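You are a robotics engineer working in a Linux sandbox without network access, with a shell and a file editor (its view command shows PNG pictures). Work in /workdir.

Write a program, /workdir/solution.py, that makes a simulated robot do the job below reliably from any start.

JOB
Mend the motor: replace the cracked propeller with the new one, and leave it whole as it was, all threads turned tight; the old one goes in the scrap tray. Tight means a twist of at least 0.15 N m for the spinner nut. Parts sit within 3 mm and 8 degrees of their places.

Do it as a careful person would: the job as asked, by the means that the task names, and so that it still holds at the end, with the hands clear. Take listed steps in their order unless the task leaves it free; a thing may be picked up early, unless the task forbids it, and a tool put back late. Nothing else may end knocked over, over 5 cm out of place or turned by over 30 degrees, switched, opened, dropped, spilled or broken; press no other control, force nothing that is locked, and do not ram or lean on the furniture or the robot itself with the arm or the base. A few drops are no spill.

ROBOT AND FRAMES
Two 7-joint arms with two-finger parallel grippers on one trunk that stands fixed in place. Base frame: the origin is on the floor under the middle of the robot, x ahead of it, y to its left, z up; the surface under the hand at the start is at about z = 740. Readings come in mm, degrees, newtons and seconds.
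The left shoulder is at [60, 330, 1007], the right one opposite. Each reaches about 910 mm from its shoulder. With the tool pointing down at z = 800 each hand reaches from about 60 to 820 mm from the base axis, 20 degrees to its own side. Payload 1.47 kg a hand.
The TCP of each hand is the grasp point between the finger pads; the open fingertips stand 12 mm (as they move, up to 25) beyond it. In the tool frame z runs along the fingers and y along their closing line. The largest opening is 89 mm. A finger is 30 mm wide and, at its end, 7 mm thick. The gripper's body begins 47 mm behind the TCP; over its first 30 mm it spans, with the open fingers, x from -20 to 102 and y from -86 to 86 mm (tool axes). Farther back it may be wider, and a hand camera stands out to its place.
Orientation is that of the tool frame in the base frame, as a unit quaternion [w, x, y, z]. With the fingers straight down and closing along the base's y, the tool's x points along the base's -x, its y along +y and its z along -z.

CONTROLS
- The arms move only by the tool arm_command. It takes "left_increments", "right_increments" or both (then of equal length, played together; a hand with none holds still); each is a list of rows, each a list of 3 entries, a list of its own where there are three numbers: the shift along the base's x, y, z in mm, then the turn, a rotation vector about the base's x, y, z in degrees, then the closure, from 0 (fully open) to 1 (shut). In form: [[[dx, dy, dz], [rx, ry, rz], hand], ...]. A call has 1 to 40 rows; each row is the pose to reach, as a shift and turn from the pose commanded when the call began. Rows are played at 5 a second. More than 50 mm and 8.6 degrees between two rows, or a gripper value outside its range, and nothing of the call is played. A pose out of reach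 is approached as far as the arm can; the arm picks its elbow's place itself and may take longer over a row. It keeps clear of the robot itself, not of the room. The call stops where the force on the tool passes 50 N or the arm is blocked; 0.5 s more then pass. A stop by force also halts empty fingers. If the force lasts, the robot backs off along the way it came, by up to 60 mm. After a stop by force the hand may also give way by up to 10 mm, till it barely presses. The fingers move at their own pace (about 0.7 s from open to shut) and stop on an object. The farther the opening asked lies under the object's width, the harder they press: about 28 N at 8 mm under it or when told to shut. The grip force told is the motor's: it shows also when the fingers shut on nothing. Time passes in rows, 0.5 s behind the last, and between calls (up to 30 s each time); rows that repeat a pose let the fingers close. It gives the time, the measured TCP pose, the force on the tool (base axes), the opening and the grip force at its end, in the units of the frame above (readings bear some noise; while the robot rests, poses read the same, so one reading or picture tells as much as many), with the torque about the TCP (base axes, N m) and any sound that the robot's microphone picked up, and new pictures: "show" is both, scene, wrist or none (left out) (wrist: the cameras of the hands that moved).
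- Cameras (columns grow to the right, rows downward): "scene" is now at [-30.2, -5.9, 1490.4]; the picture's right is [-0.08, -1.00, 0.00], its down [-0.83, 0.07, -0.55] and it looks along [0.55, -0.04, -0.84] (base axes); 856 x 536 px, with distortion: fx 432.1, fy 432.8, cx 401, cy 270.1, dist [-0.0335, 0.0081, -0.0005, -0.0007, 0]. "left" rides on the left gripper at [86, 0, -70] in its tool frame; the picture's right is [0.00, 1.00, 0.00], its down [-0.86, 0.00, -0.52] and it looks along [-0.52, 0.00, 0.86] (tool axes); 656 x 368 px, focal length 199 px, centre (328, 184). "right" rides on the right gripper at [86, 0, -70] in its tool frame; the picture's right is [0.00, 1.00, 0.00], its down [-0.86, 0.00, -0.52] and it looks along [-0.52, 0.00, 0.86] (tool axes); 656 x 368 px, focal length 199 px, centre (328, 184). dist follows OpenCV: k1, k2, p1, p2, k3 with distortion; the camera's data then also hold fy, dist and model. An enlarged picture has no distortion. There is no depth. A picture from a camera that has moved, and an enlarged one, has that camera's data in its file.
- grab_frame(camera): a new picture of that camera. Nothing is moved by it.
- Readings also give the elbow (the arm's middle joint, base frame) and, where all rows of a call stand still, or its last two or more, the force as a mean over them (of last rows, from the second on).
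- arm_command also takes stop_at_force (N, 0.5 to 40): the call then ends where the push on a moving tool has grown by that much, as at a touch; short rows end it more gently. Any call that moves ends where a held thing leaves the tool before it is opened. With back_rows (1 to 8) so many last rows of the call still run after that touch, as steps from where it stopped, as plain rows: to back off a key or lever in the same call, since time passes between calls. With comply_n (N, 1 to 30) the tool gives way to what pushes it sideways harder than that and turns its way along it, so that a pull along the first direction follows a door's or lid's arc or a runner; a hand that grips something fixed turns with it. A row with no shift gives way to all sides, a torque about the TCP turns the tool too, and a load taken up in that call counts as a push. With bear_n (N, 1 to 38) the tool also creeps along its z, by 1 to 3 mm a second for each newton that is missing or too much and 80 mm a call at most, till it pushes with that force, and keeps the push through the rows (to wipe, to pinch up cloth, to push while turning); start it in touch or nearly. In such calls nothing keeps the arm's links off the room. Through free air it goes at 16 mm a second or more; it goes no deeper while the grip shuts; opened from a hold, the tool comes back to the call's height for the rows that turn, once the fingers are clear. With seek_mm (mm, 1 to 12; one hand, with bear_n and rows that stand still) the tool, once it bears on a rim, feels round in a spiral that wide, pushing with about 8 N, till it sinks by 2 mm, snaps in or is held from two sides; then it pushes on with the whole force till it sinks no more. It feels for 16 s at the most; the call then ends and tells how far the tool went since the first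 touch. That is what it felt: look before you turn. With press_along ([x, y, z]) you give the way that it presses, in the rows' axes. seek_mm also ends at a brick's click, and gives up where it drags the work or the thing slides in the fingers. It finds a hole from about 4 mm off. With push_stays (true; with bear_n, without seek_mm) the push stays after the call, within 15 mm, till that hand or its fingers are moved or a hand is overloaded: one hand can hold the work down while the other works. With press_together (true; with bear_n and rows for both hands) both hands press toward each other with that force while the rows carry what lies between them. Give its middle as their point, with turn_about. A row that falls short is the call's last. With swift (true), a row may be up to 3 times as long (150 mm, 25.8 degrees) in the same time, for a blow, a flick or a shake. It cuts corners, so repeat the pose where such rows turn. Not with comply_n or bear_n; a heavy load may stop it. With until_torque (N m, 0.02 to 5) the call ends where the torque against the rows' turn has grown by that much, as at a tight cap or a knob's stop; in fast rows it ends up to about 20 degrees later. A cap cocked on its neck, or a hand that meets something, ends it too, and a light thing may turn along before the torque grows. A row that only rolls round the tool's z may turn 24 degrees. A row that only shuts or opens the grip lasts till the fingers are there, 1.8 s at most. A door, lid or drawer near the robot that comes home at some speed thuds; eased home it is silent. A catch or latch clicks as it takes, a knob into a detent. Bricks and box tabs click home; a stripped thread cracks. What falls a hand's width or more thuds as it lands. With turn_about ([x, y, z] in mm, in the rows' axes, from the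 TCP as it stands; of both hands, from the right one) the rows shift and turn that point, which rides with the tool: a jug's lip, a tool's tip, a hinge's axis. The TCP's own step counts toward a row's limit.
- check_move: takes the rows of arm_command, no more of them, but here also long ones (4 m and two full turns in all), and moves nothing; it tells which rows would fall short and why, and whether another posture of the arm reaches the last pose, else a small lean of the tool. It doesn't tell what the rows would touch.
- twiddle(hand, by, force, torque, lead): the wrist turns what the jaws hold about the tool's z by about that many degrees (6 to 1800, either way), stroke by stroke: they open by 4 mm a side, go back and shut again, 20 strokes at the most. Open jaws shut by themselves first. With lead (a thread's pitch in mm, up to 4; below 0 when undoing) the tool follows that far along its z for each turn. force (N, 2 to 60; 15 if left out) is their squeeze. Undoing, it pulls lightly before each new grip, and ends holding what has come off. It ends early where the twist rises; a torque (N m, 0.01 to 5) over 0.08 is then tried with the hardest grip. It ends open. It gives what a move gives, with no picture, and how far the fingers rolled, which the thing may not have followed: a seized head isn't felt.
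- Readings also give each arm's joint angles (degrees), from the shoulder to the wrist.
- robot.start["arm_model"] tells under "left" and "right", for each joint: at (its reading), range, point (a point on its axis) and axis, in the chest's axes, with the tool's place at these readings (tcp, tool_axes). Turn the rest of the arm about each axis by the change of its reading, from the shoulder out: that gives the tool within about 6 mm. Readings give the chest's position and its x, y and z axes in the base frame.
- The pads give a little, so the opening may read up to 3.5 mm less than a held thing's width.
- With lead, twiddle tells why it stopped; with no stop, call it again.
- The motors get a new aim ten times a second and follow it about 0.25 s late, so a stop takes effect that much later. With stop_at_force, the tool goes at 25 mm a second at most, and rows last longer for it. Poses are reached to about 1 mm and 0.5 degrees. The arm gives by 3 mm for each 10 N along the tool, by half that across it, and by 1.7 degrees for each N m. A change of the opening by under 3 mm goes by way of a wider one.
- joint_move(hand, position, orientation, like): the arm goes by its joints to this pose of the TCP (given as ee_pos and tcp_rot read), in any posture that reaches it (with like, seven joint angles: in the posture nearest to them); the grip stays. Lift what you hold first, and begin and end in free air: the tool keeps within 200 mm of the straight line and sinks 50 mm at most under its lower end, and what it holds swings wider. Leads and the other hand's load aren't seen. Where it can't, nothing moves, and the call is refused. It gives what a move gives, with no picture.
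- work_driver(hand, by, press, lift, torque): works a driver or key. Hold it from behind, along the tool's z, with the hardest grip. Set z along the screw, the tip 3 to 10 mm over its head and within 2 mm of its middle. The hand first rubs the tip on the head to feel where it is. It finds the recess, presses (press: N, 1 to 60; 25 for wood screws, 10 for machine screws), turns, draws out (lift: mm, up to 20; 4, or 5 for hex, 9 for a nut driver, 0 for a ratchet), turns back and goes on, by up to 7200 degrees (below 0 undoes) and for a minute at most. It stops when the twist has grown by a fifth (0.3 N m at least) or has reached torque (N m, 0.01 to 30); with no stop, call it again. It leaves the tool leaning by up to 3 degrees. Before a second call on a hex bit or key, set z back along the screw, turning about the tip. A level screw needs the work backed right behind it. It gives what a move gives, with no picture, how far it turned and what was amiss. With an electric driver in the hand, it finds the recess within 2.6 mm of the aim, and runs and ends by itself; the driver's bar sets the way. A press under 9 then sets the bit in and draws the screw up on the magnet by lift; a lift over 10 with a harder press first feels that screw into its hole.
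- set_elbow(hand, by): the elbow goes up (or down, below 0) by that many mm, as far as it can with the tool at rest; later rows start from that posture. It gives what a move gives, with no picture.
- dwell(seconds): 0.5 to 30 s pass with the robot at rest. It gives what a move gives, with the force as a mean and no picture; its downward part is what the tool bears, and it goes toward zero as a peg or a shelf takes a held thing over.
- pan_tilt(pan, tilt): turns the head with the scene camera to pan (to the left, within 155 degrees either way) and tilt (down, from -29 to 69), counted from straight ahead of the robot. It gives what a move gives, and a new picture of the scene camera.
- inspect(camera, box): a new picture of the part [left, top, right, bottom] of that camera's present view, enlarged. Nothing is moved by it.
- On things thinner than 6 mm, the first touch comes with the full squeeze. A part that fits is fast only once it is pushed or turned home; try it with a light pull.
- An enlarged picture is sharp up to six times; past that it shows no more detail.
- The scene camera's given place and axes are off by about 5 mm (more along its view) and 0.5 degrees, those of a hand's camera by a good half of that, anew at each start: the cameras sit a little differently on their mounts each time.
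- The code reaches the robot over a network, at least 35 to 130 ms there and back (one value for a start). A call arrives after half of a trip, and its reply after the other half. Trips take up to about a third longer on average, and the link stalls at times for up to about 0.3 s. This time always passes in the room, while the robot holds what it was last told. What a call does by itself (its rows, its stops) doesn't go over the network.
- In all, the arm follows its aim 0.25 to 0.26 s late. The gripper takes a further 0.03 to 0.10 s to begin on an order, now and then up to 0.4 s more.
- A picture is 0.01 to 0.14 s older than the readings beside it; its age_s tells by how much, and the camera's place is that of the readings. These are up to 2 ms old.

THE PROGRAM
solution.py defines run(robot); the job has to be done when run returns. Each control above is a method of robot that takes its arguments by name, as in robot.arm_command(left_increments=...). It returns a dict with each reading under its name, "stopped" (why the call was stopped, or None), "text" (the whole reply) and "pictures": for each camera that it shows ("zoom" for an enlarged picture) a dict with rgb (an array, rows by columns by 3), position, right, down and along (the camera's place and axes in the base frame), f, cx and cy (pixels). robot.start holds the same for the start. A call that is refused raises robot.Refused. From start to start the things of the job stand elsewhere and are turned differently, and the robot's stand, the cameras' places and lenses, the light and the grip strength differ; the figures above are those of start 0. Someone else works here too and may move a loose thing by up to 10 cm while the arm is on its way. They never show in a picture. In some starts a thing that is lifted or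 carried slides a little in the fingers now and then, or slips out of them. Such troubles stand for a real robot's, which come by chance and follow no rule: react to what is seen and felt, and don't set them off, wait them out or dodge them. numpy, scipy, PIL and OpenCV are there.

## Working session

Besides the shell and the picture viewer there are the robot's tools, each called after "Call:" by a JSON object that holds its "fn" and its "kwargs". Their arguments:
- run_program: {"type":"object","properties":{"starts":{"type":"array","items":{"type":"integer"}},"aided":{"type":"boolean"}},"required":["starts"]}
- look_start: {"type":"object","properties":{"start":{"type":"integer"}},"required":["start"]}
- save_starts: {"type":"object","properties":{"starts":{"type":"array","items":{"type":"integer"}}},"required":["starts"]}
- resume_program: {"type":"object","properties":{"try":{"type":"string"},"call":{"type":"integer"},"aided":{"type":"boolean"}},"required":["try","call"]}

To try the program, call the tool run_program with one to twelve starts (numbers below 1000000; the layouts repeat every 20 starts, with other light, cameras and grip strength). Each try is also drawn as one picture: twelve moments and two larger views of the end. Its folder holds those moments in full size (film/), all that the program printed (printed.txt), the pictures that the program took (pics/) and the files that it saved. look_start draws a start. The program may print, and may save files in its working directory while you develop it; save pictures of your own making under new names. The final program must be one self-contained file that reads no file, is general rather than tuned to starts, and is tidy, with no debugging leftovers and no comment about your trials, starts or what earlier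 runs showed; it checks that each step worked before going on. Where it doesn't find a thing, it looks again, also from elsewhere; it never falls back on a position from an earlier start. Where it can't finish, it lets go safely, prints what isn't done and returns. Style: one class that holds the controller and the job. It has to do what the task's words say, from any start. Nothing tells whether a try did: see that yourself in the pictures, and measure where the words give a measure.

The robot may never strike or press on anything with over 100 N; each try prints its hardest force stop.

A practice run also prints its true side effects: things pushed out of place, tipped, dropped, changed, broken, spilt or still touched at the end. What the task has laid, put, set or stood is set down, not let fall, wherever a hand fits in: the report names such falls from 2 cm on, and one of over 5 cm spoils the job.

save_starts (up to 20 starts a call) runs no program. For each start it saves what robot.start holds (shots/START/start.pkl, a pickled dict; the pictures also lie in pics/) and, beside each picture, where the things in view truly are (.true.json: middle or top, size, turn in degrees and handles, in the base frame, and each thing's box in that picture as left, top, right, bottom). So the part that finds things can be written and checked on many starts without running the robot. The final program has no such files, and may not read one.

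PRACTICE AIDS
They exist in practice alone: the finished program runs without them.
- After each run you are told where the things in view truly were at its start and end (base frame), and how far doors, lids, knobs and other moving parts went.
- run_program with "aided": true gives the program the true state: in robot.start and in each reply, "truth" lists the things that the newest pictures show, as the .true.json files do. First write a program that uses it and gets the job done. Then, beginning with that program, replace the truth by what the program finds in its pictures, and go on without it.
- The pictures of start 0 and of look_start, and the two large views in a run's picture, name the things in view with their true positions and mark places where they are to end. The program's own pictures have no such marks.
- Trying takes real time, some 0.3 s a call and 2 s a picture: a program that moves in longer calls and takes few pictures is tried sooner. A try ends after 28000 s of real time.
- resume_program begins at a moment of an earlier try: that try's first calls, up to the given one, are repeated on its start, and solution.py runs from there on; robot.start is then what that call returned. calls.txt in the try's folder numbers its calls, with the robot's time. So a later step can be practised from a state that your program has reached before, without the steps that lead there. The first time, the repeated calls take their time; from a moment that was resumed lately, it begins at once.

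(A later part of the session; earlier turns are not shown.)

Call:
{"fn": "run_program", "kwargs": {"starts": [287,288,289,290,291,292,293,294,295,296], "aided": true}}

```text
start 287: the program ran to its end; ended at 661 s after 207 calls; force stops 0; side effects: none; picture: runs/035_start287/film.png
truly, at the start (base frame, mm): new propeller middle [483.0, -37.0, 746.0], turned -86.0 degrees; spinner nut middle [415.0, -20.0, 822.0], turned -90.0 degrees; cracked propeller middle [415.0, -20.0, 800.0], turned -90.0 degrees; scrap top [385.0, -195.0, 744.0], turned -90.0 degrees; leaflet middle [623.0, -69.0, 873.0], turned -91.0 degrees; plywood rib middle [430.0, -359.0, 763.0], turned -90.0 degrees; scrap tray middle [385.0, -195.0, 752.0], turned -90.0 degrees; gear cover middle [470.0, 335.0, 751.0], turned -90.0 degrees; plywood rib middle [430.0, -385.0, 763.0], turned -90.0 degrees; end rib middle [430.0, -411.0, 763.0], turned -90.0 degrees; servo wheel middle [385.0, 350.0, 745.0], turned -90.0 degrees; plywood rib middle [430.0, -437.0, 763.0], turned -90.0 degrees; plywood rib middle [430.0, -463.0, 763.0], turned -90.0 degrees; plywood rib middle [430.0, -489.0, 763.0], turned -90.0 degrees; end rib middle [430.0, -515.0, 763.0], turned -90.0 degrees; plywood rib middle [430.0, -541.0, 763.0], turned -90.0 degrees
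truly, at the end (base frame, mm): new propeller middle [414.0, -20.0, 800.0], turned -90.0 degrees; spinner nut middle [415.0, -20.0, 822.0], turned -62.0 degrees; cracked propeller middle [388.0, -191.0, 750.0], turned 178.0 degrees; scrap top [385.0, -195.0, 744.0], turned -90.0 degrees; plywood rib middle [430.0, -541.0, 763.0], turned -90.0 degrees; end rib middle [430.0, -515.0, 763.0], turned -90.0 degrees; plywood rib middle [430.0, -489.0, 763.0], turned -90.0 degrees; plywood rib middle [430.0, -463.0, 763.0], turned -90.0 degrees; plywood rib middle [430.0, -437.0, 763.0], turned -90.0 degrees; end rib middle [430.0, -411.0, 763.0], turned -90.0 degrees; plywood rib middle [430.0, -385.0, 763.0], turned -90.0 degrees; plywood rib middle [430.0, -359.0, 763.0], turned -90.0 degrees; servo wheel middle [385.0, 350.0, 745.0], turned -90.0 degrees; leaflet middle [664.0, 470.0, 873.0], turned -90.0 degrees
Setback: the nut slipped out of the fingers
Setback: the nut slipped out of the fingers
The motor is mended.

start 288: the program ran to its end; ended at 1936 s after 983 calls; force stops 0; side effects: th nut on the floor; picture: runs/035_start288/film.png
truly, at the start (base frame, mm): new propeller middle [561.0, 36.0, 746.0], turned 53.0 degrees; spinner nut middle [465.0, 30.0, 822.0], turned -90.0 degrees; cracked propeller middle [465.0, 30.0, 800.0], turned -90.0 degrees; scrap top [435.0, -145.0, 744.0], turned -90.0 degrees; scrap tray middle [435.0, -145.0, 752.0], turned -90.0 degrees; plywood rib middle [480.0, -309.0, 763.0], turned -90.0 degrees; plywood rib middle [480.0, -335.0, 763.0], turned -90.0 degrees; end rib middle [480.0, -361.0, 763.0], turned -90.0 degrees; plywood rib middle [480.0, -387.0, 763.0], turned -90.0 degrees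; plywood rib middle [480.0, -413.0, 763.0], turned -90.0 degrees; plywood rib middle [480.0, -439.0, 763.0], turned -90.0 degrees; leaflet middle [740.0, -13.0, 873.0], turned -91.0 degrees; end rib middle [480.0, -465.0, 763.0], turned -90.0 degrees; plywood rib middle [480.0, -491.0, 763.0], turned -90.0 degrees; servo wheel middle [435.0, 400.0, 745.0], turned -90.0 degrees; gear cover middle [520.0, 385.0, 751.0], turned -90.0 degrees
truly, at the end (base frame, mm): new propeller middle [465.0, 31.0, 800.0], turned 91.0 degrees; spinner nut middle [385.0, -220.0, 12.0], turned -151.0 degrees; cracked propeller middle [437.0, -139.0, 750.0], turned 178.0 degrees; scrap top [435.0, -145.0, 744.0], turned -90.0 degrees; plywood rib middle [480.0, -491.0, 763.0], turned -90.0 degrees; end rib middle [480.0, -465.0, 763.0], turned -90.0 degrees; plywood rib middle [480.0, -439.0, 763.0], turned -90.0 degrees; plywood rib middle [480.0, -413.0, 763.0], turned -90.0 degrees; servo wheel middle [435.0, 400.0, 745.0], turned -90.0 degrees; plywood rib middle [480.0, -387.0, 763.0], turned -90.0 degrees; end rib middle [480.0, -361.0, 763.0], turned -90.0 degrees; plywood rib middle [480.0, -335.0, 763.0], turned -90.0 degrees; gear cover middle [520.0, 385.0, 751.0], turned -90.0 degrees
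Setback: the nut slipped out of the fingers
Setback: not found: nut
Setback: not found: nut
Setback: not found: nut
Setback: not found: nut
Setback: not found: nut
Setback: not found: nut
Setback: not found: nut
Not done: screwing the nut on tight

start 289: the program ran to its end; ended at 837 s after 298 calls; force stops 0; side effects: none; picture: runs/035_start289/film.png
truly, at the start (base frame, mm): new propeller middle [418.0, -149.0, 746.0], turned 139.0 degrees; spinner nut middle [515.0, -120.0, 822.0], turned -90.0 degrees; cracked propeller middle [515.0, -120.0, 800.0], turned -90.0 degrees; scrap top [485.0, -295.0, 744.0], turned -90.0 degrees; scrap tray middle [485.0, -295.0, 752.0], turned -90.0 degrees; plywood rib middle [530.0, -459.0, 763.0], turned -90.0 degrees; plywood rib middle [530.0, -485.0, 763.0], turned -90.0 degrees; end rib middle [530.0, -511.0, 763.0], turned -90.0 degrees; plywood rib middle [530.0, -537.0, 763.0], turned -90.0 degrees; plywood rib middle [530.0, -563.0, 763.0], turned -90.0 degrees; gear cover middle [570.0, 235.0, 751.0], turned -90.0 degrees; servo wheel middle [485.0, 250.0, 745.0], turned -90.0 degrees; plywood rib middle [530.0, -589.0, 763.0], turned -90.0 degrees; end rib middle [530.0, -615.0, 763.0], turned -90.0 degrees; plywood rib middle [530.0, -641.0, 763.0], turned -90.0 degrees; leaflet middle [802.0, -199.0, 873.0], turned -98.0 degrees
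truly, at the end (base frame, mm): new propeller middle [515.0, -119.0, 800.0], turned 90.0 degrees; spinner nut middle [515.0, -120.0, 822.0], turned -149.0 degrees; cracked propeller middle [484.0, -292.0, 750.0], turned -180.0 degrees; scrap top [485.0, -295.0, 744.0], turned -90.0 degrees; plywood rib middle [530.0, -589.0, 763.0], turned -90.0 degrees; plywood rib middle [530.0, -563.0, 763.0], turned -90.0 degrees; end rib middle [530.0, -615.0, 763.0], turned -90.0 degrees; plywood rib middle [530.0, -537.0, 763.0], turned -90.0 degrees; plywood rib middle [530.0, -641.0, 763.0], turned -90.0 degrees; end rib middle [530.0, -511.0, 763.0], turned -90.0 degrees; plywood rib middle [530.0, -485.0, 763.0], turned -90.0 degrees; plywood rib middle [530.0, -459.0, 763.0], turned -90.0 degrees
Setback: the nut slipped out of the fingers
Setback: the nut slipped out of the fingers
Setback: the nut does not go on the shaft
The motor is mended.

start 290: the program ran to its end; ended at 700 s after 233 calls; force stops 0; side effects: none; picture: runs/035_start290/film.png
truly, at the start (base frame, mm): new propeller middle [323.0, 150.0, 746.0], turned -149.0 degrees; spinner nut middle [415.0, -20.0, 822.0], turned -90.0 degrees; cracked propeller middle [415.0, -20.0, 800.0], turned -90.0 degrees; scrap top [385.0, -195.0, 744.0], turned -90.0 degrees; scrap tray middle [385.0, -195.0, 752.0], turned -90.0 degrees; plywood rib middle [430.0, -359.0, 763.0], turned -90.0 degrees; plywood rib middle [430.0, -385.0, 763.0], turned -90.0 degrees; end rib middle [430.0, -411.0, 763.0], turned -90.0 degrees; plywood rib middle [430.0, -437.0, 763.0], turned -90.0 degrees; servo wheel middle [385.0, 350.0, 745.0], turned -90.0 degrees; gear cover middle [470.0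, 335.0, 751.0], turned -90.0 degrees; plywood rib middle [430.0, -463.0, 763.0], turned -90.0 degrees; plywood rib middle [430.0, -489.0, 763.0], turned -90.0 degrees; end rib middle [430.0, -515.0, 763.0], turned -90.0 degrees
truly, at the end (base frame, mm): new propeller middle [414.0, -19.0, 800.0], turned -90.0 degrees; spinner nut middle [415.0, -20.0, 822.0], turned 121.0 degrees; cracked propeller middle [389.0, -191.0, 750.0], turned -174.0 degrees; scrap top [385.0, -195.0, 744.0], turned -90.0 degrees; plywood rib middle [430.0, -541.0, 763.0], turned -90.0 degrees; end rib middle [430.0, -515.0, 763.0], turned -90.0 degrees; plywood rib middle [430.0, -489.0, 763.0], turned -90.0 degrees; plywood rib middle [430.0, -463.0, 763.0], turned -90.0 degrees; plywood rib middle [430.0, -437.0, 763.0], turned -90.0 degrees; end rib middle [430.0, -411.0, 763.0], turned -90.0 degrees; plywood rib middle [430.0, -385.0, 763.0], turned -90.0 degrees; plywood rib middle [430.0, -359.0, 763.0], turned -90.0 degrees; servo wheel middle [385.0, 350.0, 745.0], turned -90.0 degrees; leaflet middle [664.0, 470.0, 873.0], turned -90.0 degrees
Setback: the nut slipped out of the fingers
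Setback: the nut has slid in the fingers
While letting go: the nut slipped out of the fingers
The motor is mended.

start 291: the program ran to its end; ended at 693 s after 224 calls; force stops 0; side effects: none; picture: runs/035_start291/film.png
truly, at the start (base frame, mm): new propeller middle [519.0, 318.0, 746.0], turned 13.0 degrees; spinner nut middle [515.0, 80.0, 822.0], turned -90.0 degrees; cracked propeller middle [515.0, 80.0, 800.0], turned -90.0 degrees; scrap top [485.0, -95.0, 744.0], turned -90.0 degrees; scrap tray middle [485.0, -95.0, 752.0], turned -90.0 degrees; plywood rib middle [530.0, -259.0, 763.0], turned -90.0 degrees; plywood rib middle [530.0, -285.0, 763.0], turned -90.0 degrees; servo wheel middle [485.0, 450.0, 745.0], turned -90.0 degrees; end rib middle [530.0, -311.0, 763.0], turned -90.0 degrees; gear cover middle [570.0, 435.0, 751.0], turned -90.0 degrees; plywood rib middle [530.0, -337.0, 763.0], turned -90.0 degrees; plywood rib middle [530.0, -363.0, 763.0], turned -90.0 degrees
truly, at the end (base frame, mm): new propeller middle [515.0, 80.0, 800.0], turned -90.0 degrees; spinner nut middle [515.0, 80.0, 822.0], turned 40.0 degrees; cracked propeller middle [482.0, -96.0, 750.0], turned -178.0 degrees; scrap top [485.0, -95.0, 744.0], turned -90.0 degrees; servo wheel middle [485.0, 450.0, 745.0], turned -90.0 degrees; plywood rib middle [530.0, -441.0, 763.0], turned -90.0 degrees; end rib middle [530.0, -415.0, 763.0], turned -90.0 degrees; plywood rib middle [530.0, -389.0, 763.0], turned -90.0 degrees; plywood rib middle [530.0, -363.0, 763.0], turned -90.0 degrees
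Setback: the nut slipped out of the fingers
Setback: the nut slipped out of the fingers
The motor is mended.

start 292: the program ran to its end; ended at 766 s after 264 calls; force stops 0; side effects: none; picture: runs/035_start292/film.png
truly, at the start (base frame, mm): new propeller middle [390.0, 128.0, 746.0], turned -174.0 degrees; spinner nut middle [415.0, -70.0, 822.0], turned -90.0 degrees; cracked propeller middle [415.0, -70.0, 800.0], turned -90.0 degrees; scrap top [385.0, -245.0, 744.0], turned -90.0 degrees; scrap tray middle [385.0, -245.0, 752.0], turned -90.0 degrees; plywood rib middle [430.0, -409.0, 763.0], turned -90.0 degrees; plywood rib middle [430.0, -435.0, 763.0], turned -90.0 degrees; end rib middle [430.0, -461.0, 763.0], turned -90.0 degrees; gear cover middle [470.0, 285.0, 751.0], turned -90.0 degrees; servo wheel middle [385.0, 300.0, 745.0], turned -90.0 degrees; plywood rib middle [430.0, -487.0, 763.0], turned -90.0 degrees; leaflet middle [715.0, -135.0, 873.0], turned -88.0 degrees; plywood rib middle [430.0, -513.0, 763.0], turned -90.0 degrees; plywood rib middle [430.0, -539.0, 763.0], turned -90.0 degrees; end rib middle [430.0, -565.0, 763.0], turned -90.0 degrees
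truly, at the end (base frame, mm): new propeller middle [415.0, -69.0, 800.0], turned 90.0 degrees; spinner nut middle [415.0, -70.0, 822.0], turned -36.0 degrees; cracked propeller middle [389.0, -241.0, 750.0], turned 179.0 degrees; scrap top [385.0, -245.0, 744.0], turned -90.0 degrees; plywood rib middle [430.0, -591.0, 763.0], turned -90.0 degrees; end rib middle [430.0, -565.0, 763.0], turned -90.0 degrees; plywood rib middle [430.0, -539.0, 763.0], turned -90.0 degrees; plywood rib middle [430.0, -513.0, 763.0], turned -90.0 degrees; plywood rib middle [430.0, -487.0, 763.0], turned -90.0 degrees; end rib middle [430.0, -461.0, 763.0], turned -90.0 degrees; plywood rib middle [430.0, -435.0, 763.0], turned -90.0 degrees; plywood rib middle [430.0, -409.0, 763.0], turned -90.0 degrees
Setback: the nut slipped out of the fingers
Setback: the nut slipped out of the fingers
Setback: the nut has slid in the fingers
The motor is mended.

start 293: the program ran to its end; ended at 685 s after 208 calls; force stops 0; side effects: none; picture: runs/035_start293/film.png
truly, at the start (base frame, mm): new propeller middle [440.0, -163.0, 746.0], turned 177.0 degrees; spinner nut middle [415.0, -70.0, 822.0], turned -90.0 degrees; cracked propeller middle [415.0, -70.0, 800.0], turned -90.0 degrees; scrap top [385.0, -245.0, 744.0], turned -90.0 degrees; gear cover middle [470.0, 285.0, 751.0], turned -90.0 degrees; leaflet middle [666.0, -92.0, 873.0], turned -89.0 degrees; plywood rib middle [430.0, -409.0, 763.0], turned -90.0 degrees; servo wheel middle [385.0, 300.0, 745.0], turned -90.0 degrees; scrap tray middle [385.0, -245.0, 752.0], turned -90.0 degrees; plywood rib middle [430.0, -435.0, 763.0], turned -90.0 degrees; end rib middle [430.0, -461.0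, 763.0], turned -90.0 degrees; plywood rib middle [430.0, -487.0, 763.0], turned -90.0 degrees; plywood rib middle [430.0, -513.0, 763.0], turned -90.0 degrees; plywood rib middle [430.0, -539.0, 763.0], turned -90.0 degrees; end rib middle [430.0, -565.0, 763.0], turned -90.0 degrees; leaflet middle [664.0, 420.0, 873.0], turned -90.0 degrees
truly, at the end (base frame, mm): new propeller middle [415.0, -70.0, 800.0], turned -90.0 degrees; spinner nut middle [415.0, -70.0, 822.0], turned 32.0 degrees; cracked propeller middle [391.0, -242.0, 750.0], turned 178.0 degrees; scrap top [385.0, -245.0, 744.0], turned -90.0 degrees; plywood rib middle [430.0, -591.0, 763.0], turned -90.0 degrees; end rib middle [430.0, -565.0, 763.0], turned -90.0 degrees; plywood rib middle [430.0, -539.0, 763.0], turned -90.0 degrees; plywood rib middle [430.0, -513.0, 763.0], turned -90.0 degrees; plywood rib middle [430.0, -487.0, 763.0], turned -90.0 degrees; end rib middle [430.0, -461.0, 763.0], turned -90.0 degrees; plywood rib middle [430.0, -435.0, 763.0], turned -90.0 degrees; plywood rib middle [430.0, -409.0, 763.0], turned -90.0 degrees
Setback: the nut slipped out of the fingers
Setback: the nut slipped out of the fingers
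The motor is mended.

start 294: the program ran to its end; ended at 1104 s after 444 calls; force stops 0; side effects: none; picture: runs/035_start294/film.png
truly, at the start (base frame, mm): new propeller middle [371.0, -32.0, 746.0], turned 84.0 degrees; spinner nut middle [515.0, -70.0, 822.0], turned -90.0 degrees; cracked propeller middle [515.0, -70.0, 800.0], turned -90.0 degrees; scrap top [485.0, -245.0, 744.0], turned -90.0 degrees; scrap tray middle [485.0, -245.0, 752.0], turned -90.0 degrees; servo wheel middle [485.0, 300.0, 745.0], turned -90.0 degrees; gear cover middle [570.0, 285.0, 751.0], turned -90.0 degrees; plywood rib middle [530.0, -409.0, 763.0], turned -90.0 degrees; plywood rib middle [530.0, -435.0, 763.0], turned -90.0 degrees; end rib middle [530.0, -461.0, 763.0], turned -90.0 degrees; plywood rib middle [530.0, -487.0, 763.0], turned -90.0 degrees; plywood rib middle [530.0, -513.0, 763.0], turned -90.0 degrees; plywood rib middle [530.0, -539.0, 763.0], turned -90.0 degrees; end rib middle [530.0, -565.0, 763.0], turned -90.0 degrees
truly, at the end (base frame, mm): new propeller middle [515.0, -69.0, 800.0], turned 89.0 degrees; spinner nut middle [515.0, -70.0, 822.0], turned 163.0 degrees; cracked propeller middle [481.0, -242.0, 750.0], turned 179.0 degrees; scrap top [485.0, -245.0, 744.0], turned -90.0 degrees; plywood rib middle [530.0, -591.0, 763.0], turned -90.0 degrees; end rib middle [530.0, -565.0, 763.0], turned -90.0 degrees; plywood rib middle [530.0, -539.0, 763.0], turned -90.0 degrees; plywood rib middle [530.0, -513.0, 763.0], turned -90.0 degrees; plywood rib middle [530.0, -487.0, 763.0], turned -90.0 degrees; end rib middle [530.0, -461.0, 763.0], turned -90.0 degrees; plywood rib middle [530.0, -435.0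, 763.0], turned -90.0 degrees; plywood rib middle [530.0, -409.0, 763.0], turned -90.0 degrees
Setback: the nut slipped out of the fingers
Setback: the nut slipped out of the fingers
Setback: the nut slipped out of the fingers
Setback: the nut slipped out of the fingers
Setback: the nut slipped out of the fingers
Setback: the nut slipped out of the fingers
The motor is mended.

start 295: the program ran to its end; ended at 751 s after 253 calls; force stops 0; side effects: none; picture: runs/035_start295/film.png
truly, at the start (base frame, mm): new propeller middle [349.0, 61.0, 746.0], turned 47.0 degrees; spinner nut middle [415.0, -120.0, 822.0], turned -90.0 degrees; cracked propeller middle [415.0, -120.0, 800.0], turned -90.0 degrees; scrap top [385.0, -295.0, 744.0], turned -90.0 degrees; plywood rib middle [430.0, -459.0, 763.0], turned -90.0 degrees; scrap tray middle [385.0, -295.0, 752.0], turned -90.0 degrees; plywood rib middle [430.0, -485.0, 763.0], turned -90.0 degrees; end rib middle [430.0, -511.0, 763.0], turned -90.0 degrees; plywood rib middle [430.0, -537.0, 763.0], turned -90.0 degrees; leaflet middle [637.0, -187.0, 873.0], turned -95.0 degrees; plywood rib middle [430.0, -563.0, 763.0], turned -90.0 degrees; gear cover middle [470.0, 235.0, 751.0], turned -90.0 degrees; plywood rib middle [430.0, -589.0, 763.0], turned -90.0 degrees; servo wheel middle [385.0, 250.0, 745.0], turned -90.0 degrees; end rib middle [430.0, -615.0, 763.0], turned -90.0 degrees; plywood rib middle [430.0, -641.0, 763.0], turned -90.0 degrees
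truly, at the end (base frame, mm): new propeller middle [414.0, -120.0, 800.0], turned 91.0 degrees; spinner nut middle [415.0, -120.0, 822.0], turned 75.0 degrees; cracked propeller middle [391.0, -294.0, 750.0], turned -177.0 degrees; scrap top [385.0, -295.0, 744.0], turned -90.0 degrees; plywood rib middle [430.0, -589.0, 763.0], turned -90.0 degrees; plywood rib middle [430.0, -563.0, 763.0], turned -90.0 degrees; end rib middle [430.0, -615.0, 763.0], turned -90.0 degrees; plywood rib middle [430.0, -537.0, 763.0], turned -90.0 degrees; plywood rib middle [430.0, -641.0, 763.0], turned -90.0 degrees; end rib middle [430.0, -511.0, 763.0], turned -90.0 degrees; plywood rib middle [430.0, -485.0, 763.0], turned -90.0 degrees; plywood rib middle [430.0, -459.0, 763.0], turned -90.0 degrees
Setback: the nut slipped out of the fingers
Setback: the nut slipped out of the fingers
The motor is mended.

start 296: the program ran to its end; ended at 930 s after 346 calls; force stops 0; side effects: none; picture: runs/035_start296/film.png
truly, at the start (base frame, mm): new propeller middle [304.0, 197.0, 746.0], turned -161.0 degrees; spinner nut middle [415.0, 30.0, 822.0], turned -90.0 degrees; cracked propeller middle [415.0, 30.0, 800.0], turned -90.0 degrees; scrap top [323.0, 17.0, 744.0], turned 177.0 degrees; leaflet middle [576.0, -15.0, 873.0], turned -90.0 degrees; scrap tray middle [323.0, 17.0, 752.0], turned 177.0 degrees; gear cover middle [470.0, 385.0, 751.0], turned -90.0 degrees; servo wheel middle [385.0, 400.0, 745.0], turned -90.0 degrees; plywood rib middle [430.0, -309.0, 763.0], turned -90.0 degrees; plywood rib middle [430.0, -335.0, 763.0], turned -90.0 degrees; end rib middle [430.0, -361.0, 763.0], turned -90.0 degrees
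truly, at the end (base frame, mm): new propeller middle [415.0, 29.0, 800.0], turned -90.0 degrees; spinner nut middle [415.0, 30.0, 822.0], turned 111.0 degrees; cracked propeller middle [327.0, 19.0, 750.0], turned -94.0 degrees; scrap top [323.0, 17.0, 744.0], turned 177.0 degrees; plywood rib middle [430.0, -491.0, 763.0], turned -90.0 degrees; end rib middle [430.0, -465.0, 763.0], turned -90.0 degrees; plywood rib middle [430.0, -439.0, 763.0], turned -90.0 degrees; plywood rib middle [430.0, -413.0, 763.0], turned -90.0 degrees; plywood rib middle [430.0, -387.0, 763.0], turned -90.0 degrees; servo wheel middle [385.0, 400.0, 745.0], turned -90.0 degrees; end rib middle [430.0, -361.0, 763.0], turned -90.0 degrees; gear cover middle [470.0, 385.0, 751.0], turned -90.0 degrees; plywood rib middle [430.0, -335.0, 763.0], turned -90.0 degrees; leaflet middle [664.0, 520.0, 873.0], turned -90.0 degrees; plywood rib middle [430.0, -309.0, 763.0], turned -90.0 degrees
Setback: the nut slipped out of the fingers
Setback: the nut slipped out of the fingers
The motor is mended.
```

```bash
cd /workdir && wc -l core.py && sed -n 1,420p core.py
```

```text
1230 core.py
"""Replace the cracked propeller of the motor with the new one.

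One hand works at a time, the other waits at the side.  It unscrews the spinner
nut and stands it on the table, lays the cracked propeller in the scrap tray,
puts the new one on the shaft and screws the nut back on, tight.  Each step first
looks or feels how things stand, so it can be taken again after a setback.

Lengths are in mm and angles in degrees, in the base frame.  Heights named by
constants count from the table top.  The pose of a flat thing is [x, y, z, yaw];
that of the nut is [x, y, z, heading of its tip, tilt].
"""
from contextlib import suppress

import cv2
import numpy as np
from scipy import ndimage
from scipy.optimize import least_squares
from scipy.spatial import cKDTree
from scipy.spatial.transform import Rotation

UP = np.array([0.0, 0.0, 1.0])
DOWN = np.diag([-1.0, 1.0, -1.0])       # tool axes at yaw 0, fingers straight down
SHOULDER_X, SHOULDER_Y = 60.0, 330.0
EASY_REACH = 625.0                      # level distance from the shoulder
TABLE_MIDDLE = (460.0, 0.0)             # of the part that is searched
FULL_OPENING = 89.3
FINGER_REACH = 24.6                     # shut fingertips beyond the TCP

# The stand: a blue plate with four screws, its x along the plate's length.
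PLATE_TOP = 8.2
SCREWS = np.array([[x, y, 0.0] for x in (-51, 51) for y in (-26, 26)])
SHAFT_OFFSET = 10.0                     # from the plate's middle, along its length
BELL_TOP, BELL_RADIUS = 45.0, 13.0
HUB_SEAT = 60.0                         # middle of a propeller that is home
SHAFT_TOP = 76.0

# The nut: a knurled band under a dome.  Its heights are those of its base.
NUT_WIDTH, NUT_HEIGHT, NUT_BAND = 26.0, 31.0, 11.5
NUT_PROFILE = np.array([[0, 12.8], [11.5, 12.8], [12, 12.3], [16, 11.7], [20, 10.3], [24, 8.0],
                        [27.5, 5.2], [30, 2.4]])        # height, radius
FLUTE = 12                              # degrees from one flute of the knurl to the next
NUT_SEAT, THREAD_START = 66.0, 72.0
NUT_GRIP = 27.5                         # TCP above the nut's base
LYING_TILT, LYING_HEIGHT = 104.0, 12.2  # its axis and its middle when it lies on its side
PICK_PITCH, STAND_PITCH = -25, 58       # the hand's lean before and after standing it up
LEAD = 1.0                              # of the thread
TIGHT, JUST_TIGHT = 0.22, 0.17          # N m, with a margin over the 0.15 asked for

# The propellers and the tray.
HUB_WIDTH, HUB_HALF_HEIGHT = 20.0, 6.0
HUB_FACE = (3.2, 9.75)                  # inner and outer radius
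HUB_GRIP = 21.0                         # TCP above the hub's middle
BLADE = np.array([[10, 4.7], [20, 6.6], [30, 8.8], [42, 10.4], [55, 9.7], [68, 8.0],
                  [82, 5.0], [88, 2.5]])        # radius, half width
TRAY_FLOOR, TRAY_RIM = 4.0, 25.0

# Per thing: its colour, its outline in one quadrant, and the least match that counts.
PROPELLER = np.vstack([[[0, 10], [6, 8]], BLADE])
SHAPES = {
    "stand": ("blue", np.array([[0, 35], [60, 35]]), 0.2),
    "tray": ("red", np.array([[0, 50], [115, 50]]), 0.3),
    "new propeller": ("orange", PROPELLER, 0.5),
    "new propeller on edge": ("orange", np.array([[0, 5], [10, 5], [12, 2.5], [88, 1.5]]), 0.5),
    "cracked propeller": ("grey", PROPELLER, 0.45),
}

# Heights of the TCP.
TABLE_GRIP = 27.3                       # for the nut or a hub on the table
SKIM, CARRY, LOOK, TRAVEL, PARK = 54.0, 124.0, 145.0, 225.0, 370.0

# Views of the stand: wrist yaw, pitch, range, and how far off the picture's middle it lies.
STAND_VIEWS = [(90, 0, 255, 0), (90, 25, 240, 0), (35, 0, 260, 20),
               (90, -15, 290, 0), (180, 0, 260, 28), (270, 0, 255, 0)]


class PropellerJob:
    """Controller and job.  A step that goes wrong raises RuntimeError and is tried again."""

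    def __init__(self, robot):
        self.robot = robot
        self.state = dict(robot.start)
        self.table = 740.0
        self.last_view = {}             # of each camera
        self.white = {}                 # the table's colour in each camera
        self.mount = np.zeros(6)        # correction of the hand camera, in the tool frame
        self.shift = {name: np.zeros(3) for name in ("scene", "left", "right")}
        self.seen = {}                  # where each thing was last seen, put or lost
        self.held = None
        self.searches = 0               # each one looks from other sides
        self.background = None          # the table before anything was touched
        self.clutter = None             # points that are not free table
        self.ground = None              # points where a loose thing can lie
        self.axis = self.blade_yaw = None       # of the motor, and of a propeller that is home
        self.calibrated = None          # the hand that has located the motor
        self.use("right")

    # ------------------------------------------------------------------ geometry

    @staticmethod
    def turn(yaw):
        return Rotation.from_euler("z", yaw, degrees=True).as_matrix()

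    @staticmethod
    def rays(angles):
        """Level unit vectors at these angles."""
        angles = np.radians(angles)
        return np.stack([np.cos(angles), np.sin(angles), np.zeros_like(angles)], -1)

    @staticmethod
    def blade_angle(angle):
        """The same line's angle between -90 and 90."""
        return (angle + 90) % 180 - 90

    @staticmethod
    def grid(centre, half, step):
        """A level square of points, indexed by x and then y."""
        ticks = np.arange(-int(half / step), int(half / step) + 1) * step
        x, y = np.meshgrid(ticks, ticks, indexing="ij")
        return np.stack([x, y, np.zeros_like(x)], -1) + centre[:3]

    @staticmethod
    def mirrored(quarter):
        """Level points in all four quadrants, from the x and y of those in one."""
        return np.pad(np.vstack([quarter * [x, y] for x in (1, -1) for y in (1, -1)]), ((0, 0), (0, 1)))

    @staticmethod
    def reach(place, side):
        """Level distance from the shoulder on one side."""
        return np.hypot(place[..., 0] - SHOULDER_X, place[..., 1] - side * SHOULDER_Y)

    def within_reach(self, place):
        """The nearest point at the same height that the hand reaches with ease."""
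        shoulder = np.array([SHOULDER_X, self.side * SHOULDER_Y, place[2]])
        return shoulder + (place - shoulder) * min(1, EASY_REACH / self.reach(place, self.side))

    def tool_axes(self, yaw, pitch):
        """A pitch above zero leans the hand away from its camera's side."""
        return self.turn(yaw) @ Rotation.from_euler("y", pitch, degrees=True).as_matrix() @ DOWN

    def nut_axis(self, heading, tilt):
        return np.sin(np.radians(tilt)) * self.rays(heading) + np.cos(np.radians(tilt)) * UP

    def at(self, place, height):
        """The point at this height over the table, above a place."""
        return np.array([place[0], place[1], self.table + height])

    # ------------------------------------------------------------------ the arm

    def use(self, hand):
        self.hand = hand
        self.side = 1 if hand == "left" else -1
        self.closure = max(0.0, 1 - self.opening / FULL_OPENING)
        self.aim = (self.tcp, self.axes)

    def choose_hand(self, *places):
        """Change hands if the motor or one of these places is too far, and have the motor located."""
        own, other = (self.reach(np.array([place[:2] for place in (self.axis, *places)]), side).max()
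                      for side in (self.side, -self.side))
        if own > max(EASY_REACH, other) + 25:
            self.park()
            self.use("left" if self.hand == "right" else "right")
        if self.calibrated != self.hand:
            self.locate_motor()

    @property
    def tcp(self):
        return np.array(self.state[self.hand + "_ee_pos"], float)

    @property
    def axes(self):
        w, x, y, z = self.state[self.hand + "_tcp_rot"]
        return Rotation.from_quat([x, y, z, w]).as_matrix()

    @property
    def opening(self):
        return self.state[self.hand + "_opening"]

    @property
    def push(self):
        """How hard the hand presses down."""
        return self.state[self.hand + "_wrist_force"][2]

    @property
    def yaw(self):
        return self.attitude(self.axes)[0]

    def call(self, control, **arguments):
        reply = getattr(self.robot, control)(**arguments)
        self.state.update(reply)
        return reply

    def bearing(self, place):
        """How far inward of the shoulder a place lies."""
        inward = SHOULDER_Y - self.side * place[1]
        return np.degrees(np.arctan2(inward, place[0] - SHOULDER_X))

    def wrist_angle(self, place, yaw):
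        """About where the last joint stands when the tool points down there."""
        return self.side * yaw + self.bearing(place) - 180

    def attitude(self, axes):
        """The yaw, unwrapped by the last joint's reading, and the tilt of tool axes."""
        level = axes @ DOWN
        yaw = np.degrees(np.arctan2(level[1, 0] - level[0, 1], level[0, 0] + level[1, 1]))
        excess = self.state[self.hand + "_joint angles"][6] - self.wrist_angle(self.tcp, yaw)
        yaw += self.side * 360 * round(excess / 360)
        return yaw, Rotation.from_matrix(self.turn(-yaw) @ level).as_rotvec(degrees=True)

    def yaw_along(self, place, line, near=0):
        """The tool yaw along a line that the wrist reaches and that is nearest to another.

        At yaw 0 the camera is on the robot's side, away from the leaflets.
        """
        options = [yaw for yaw in line % 180 + 180 * np.arange(-2, 2) if abs(self.wrist_angle(place, yaw)) < 150]
        return min(options, key=lambda yaw: self.side * yaw / 400 - np.cos(np.radians(yaw - near)))

    def move(self, goal=None, yaw=None, pitch=0, opening=None, step=35, hold=2, via=(), **options):
        """Move in straight lines; True if a force that was felt for ended the move."""
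        begin, begin_axes = self.aim
        begin_yaw, begin_tilt = self.attitude(begin_axes)
        goal = begin if goal is None else np.asarray(goal, float)
        swing = 0 if yaw is None else yaw - begin_yaw
        lean = np.zeros(3) if yaw is None else np.array([0, pitch, 0]) - begin_tilt
        if opening is not None:
            self.closure = 1 - opening / FULL_OPENING
        places, least = [begin], max(1, np.hypot(swing, np.linalg.norm(lean)) / 8)
        for corner in (*via, goal):
            count = int(np.ceil(max(least, np.linalg.norm(corner - places[-1]) / step)))
            places.extend(np.linspace(places[-1], corner, count + 1)[1:])
        poses = [(place, self.turn(begin_yaw + swing * part)
                  @ Rotation.from_rotvec(begin_tilt + lean * part, degrees=True).as_matrix() @ DOWN)
                 for place, part in zip(places, np.linspace(0, 1, len(places)))][1:]
        poses += poses[-1:] * hold
        batch = 40 if abs(swing) < 150 else 20
        for first in range(0, len(poses), batch):
            origin, origin_axes = self.aim
            rows = [[(place - origin).tolist(),
                     Rotation.from_matrix(axes @ origin_axes.T).as_rotvec(degrees=True).tolist(),
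                     float(self.closure)] for place, axes in poses[first:first + batch]]
            reply = self.call("arm_command", **{self.hand + "_increments": rows}, **options)
            self.aim = poses[first + len(rows) - 1]
            short = "out of reach" in reply["text"]
            if reply["stopped"] or short or "bear_n" in options:
                self.aim = (self.tcp, self.axes)
                if "left the tool" in reply["text"]:
                    self.move(hold=3)
                    return self.move(goal, yaw, pitch, opening, step, hold, via, **options)
                self.check_held()
                if short or not options:
                    raise RuntimeError("the arm stopped short: %s" % (reply["stopped"] or "out of reach"))
                return True
        if hold:
            # The next rows count from the pose commanded, which the joints' friction
            # leaves somewhere between the pose asked for and the pose reached.
            place, axes = self.aim
            lag = Rotation.from_matrix(self.axes @ axes.T).as_rotvec()
            self.aim = (place + 0.6 * (self.tcp - place), Rotation.from_rotvec(0.4 * lag).as_matrix() @ axes)
        self.check_held()
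        return False

    def settle(self, goal, yaw, pitch=0):
        """Go to a pose nearby and correct until the hand is there or rests on something."""
        self.move(goal, yaw, pitch, step=12)
        for _ in range(4):
            if np.linalg.norm(self.tcp - goal) < 0.7 or self.push > 5:
                break
            self.move(goal, yaw, pitch, hold=1)

    def lower(self, height, force=4, step=1.5):
        """Go straight down, feeling; True if something was touched."""
        return self.move(self.at(self.aim[0], height), step=step, hold=0, stop_at_force=force)

    def rise(self, height, step=35):
        """Go up to a height; the arm reaches less far high up."""
        if self.tcp[2] < self.table + height - 2:
            goal = self.at(self.aim[0], height)
            self.move(goal if height <= LOOK else self.within_reach(goal), step=step, hold=0)

    def travel(self, place, height, yaw, opening):
        """Take the empty hand to a height above a place; far moves and turns go over everything."""
        if np.linalg.norm(self.tcp[:2] - place[:2]) > 40 or abs(yaw - self.yaw) > 30:
            self.rise(TRAVEL)
            self.move(self.within_reach(self.at(place, TRAVEL)), yaw, opening=opening, hold=0)
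        self.rise(min(height, LOOK))
        self.move(self.at(place, height), yaw, opening=opening, hold=3)

    def carry(self, place, yaw):
        """Take what is held to a place, over the shaft's height.

        The nut would roll far from up there, so where the table is free it is carried and turned low.
        """
        if self.held != "nut":
            self.rise(CARRY, step=8)
            self.move(self.at(place, CARRY), yaw, step=18)
            return
        begin, end = self.aim[0], self.at(place, 0)
        way = np.linspace(begin, end, 2 + int(np.linalg.norm(end[:2] - begin[:2]) / 20))
        low = (self.clearance(way, "nut") > 45) & (self.floor(way) == 0)
        way[:, 2] = self.table + np.where(low, SKIM, CARRY)
        self.move(way[0], step=35 if low[0] else 8, hold=0)
        if low[0]:
            self.move(yaw=yaw, hold=0)
        self.move(way[-1], step=25, via=way[:-1])
        if not low[0]:
            self.move(yaw=yaw, hold=0)

    def park(self):
        """Raise the hand and take it aside, in the posture that the yaw ranges are reckoned for."""
        self.rise(LOOK)
        with suppress(RuntimeError):            # as high as the arm's posture allows
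            self.move(self.within_reach(self.at(self.aim[0], PARK)), self.yaw, hold=0)
        place, yaw = self.at([330, self.side * 580], PARK), self.side * 130
        x, y, z, w = Rotation.from_matrix(self.tool_axes(yaw, 0)).as_quat()
        self.call("joint_move", hand=self.hand, position=place.tolist(), orientation=[w, x, y, z],
                  like=[self.bearing(place), -10, 0, 110, 0, 85, self.wrist_angle(place, yaw)])
        self.aim = (self.tcp, self.axes)

    def grips(self, thing, slack=2):
        width = NUT_WIDTH if thing == "nut" else HUB_WIDTH
        return abs(self.opening + 0.5 - width) < slack and self.state[self.hand + "_gripper_force"] > 5

    def check_held(self):
        if self.held and self.opening < HUB_WIDTH - 8:
            thing, self.held = self.held, None
            self.seen[thing] = np.append(self.tcp, self.yaw)
            raise RuntimeError("the %s slipped out of the fingers" % thing)

    def grasp(self, thing, goal, yaw, pitch=0, slack=2):
        """Feel down round a thing with the fingers as they stand and shut them; True if it is held."""
        self.move(np.append(goal[:2], self.aim[0][2]), yaw, pitch, step=12, hold=1)
        if self.lower(goal[2] - self.table + 3, force=5, step=4):
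            if self.tcp[2] > goal[2] + 10:
                self.rise(LOOK)
                return False
            goal = np.append(goal[:2], self.tcp[2] + 1.5)       # it lies on something, or beside it
        self.settle(goal, yaw, pitch)
        if self.push > 5:                                       # the fingertips advance as they shut
            self.move(self.aim[0] + (0.3 * self.push + 1.5) * UP)
        before = self.opening
        self.move(opening=0, hold=4)
        if self.grips(thing, slack):
            self.held = thing
            return True
        self.move(opening=before, hold=4)
        return False

    def release(self):
        self.seen[self.held], self.held = np.append(self.tcp, self.yaw), None
        self.move(opening=self.opening + 14, hold=4)
        self.rise(LOOK)

    def twiddle(self, by, force, torque):
        """Turn the nut along its thread; gives why the turning ended early, if it did."""
        reply = self.call("twiddle", hand=self.hand, by=by, force=force, torque=torque,
                          lead=LEAD * float(np.sign(by)))
        self.aim = (self.tcp, self.axes)
        self.closure = 1.0 if self.grips("nut") else 1 - (NUT_WIDTH + 12) / FULL_OPENING
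        return reply["stopped"] or ""

    def feel_nut(self):
        """The height of the nut's base if it is on the shaft, else None; shut fingers touch its tip."""
        self.travel(self.axis, LOOK, self.yaw_along(self.axis, self.blade_yaw), opening=0)
        self.settle(self.at(self.axis, LOOK - 6), self.yaw)
        touched = self.lower(NUT_SEAT + NUT_HEIGHT + FINGER_REACH - 8, force=3, step=1)
        height = self.tcp[2] - FINGER_REACH - NUT_HEIGHT - self.table
        self.rise(LOOK)
        return height if touched else None

    # ------------------------------------------------------------------ pictures

    @staticmethod
    def project(view, points):
        """Pixels at which points appear."""
        ray = points - view["position"]
        depth = np.maximum(ray @ view["along"], 1e-3)
        x, y = ray @ view["right"] / depth, ray @ view["down"] / depth
        if view.get("dist") is not None:
            k1, k2, p1, p2, k3 = view["dist"]
            r2 = np.minimum(x * x + y * y, 3)
            radial = 1 + r2 * (k1 + r2 * (k2 + r2 * k3))
            x, y = (x * radial + 2 * p1 * x * y + p2 * (r2 + 2 * x * x),
                    y * radial + 2 * p2 * x * y + p1 * (r2 + 2 * y * y))
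        return np.stack([view["cx"] + view["f"] * x, view["cy"] + view.get("fy", view["f"]) * y], -1)

    def sample(self, view, points, image=None):
        """The picture's values at a two-dimensional array of points; black outside the picture."""
        pixels = np.clip(self.project(view, points) - 0.5, -9, 9999).astype(np.float32)
        return cv2.remap(view["image"] if image is None else image,
                         pixels[..., 0], pixels[..., 1], cv2.INTER_LINEAR)

    @staticmethod
    def remount(view, mount):
        """A hand camera's view, with the camera shifted and turned in the tool frame."""
        tilt = Rotation.from_rotvec(view["axes"] @ mount[3:], degrees=True).as_matrix()
        return dict(view, position=view["position"] + view["axes"] @ mount[:3],
                    **{name: tilt @ view[name] for name in ("right", "down", "along")})

    def develop(self, camera, picture):
        """Correct a picture's camera, and scale its colours so that the table is 1, 1, 1."""
        view = dict(picture, position=picture["position"] - self.shift[camera],
                    camera=camera, tcp=self.tcp, axes=self.axes)
        if camera != "scene":
            view = self.remount(view, self.mount)
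        image = picture["rgb"].astype(np.float32)
        middle = self.at(TABLE_MIDDLE if camera == "scene" else self.tcp, 0)
        pixels = self.sample(view, self.grid(middle, 300, 4), cv2.blur(image, (3, 3))).reshape(-1, 3)
        pixels = pixels[pixels.min(1) > 60]
        tints = np.log(pixels / pixels[:, 1:2])
        if camera not in self.white:
            if len(pixels) < 200:
                raise RuntimeError("the %s camera does not see the table" % camera)
            counts, reds, blues = np.histogram2d(tints[:, 0], tints[:, 2], bins=200, range=[[-0.5, 0.5]] * 2)
            red, blue = np.unravel_index(ndimage.gaussian_filter(counts, 2).argmax(), counts.shape)
            self.white[camera] = 128 * np.exp([reds[red:red + 2].mean(), 0, blues[blue:blue + 2].mean()])
        white = self.white[camera]
        bare = np.abs(tints - np.log(white / white[1])).max(1) < 0.04
        if bare.sum() > 30:
            white *= np.percentile(pixels[bare, 1], 60) / white[1]
        view["image"] = np.float32(image / white)
        return view
```

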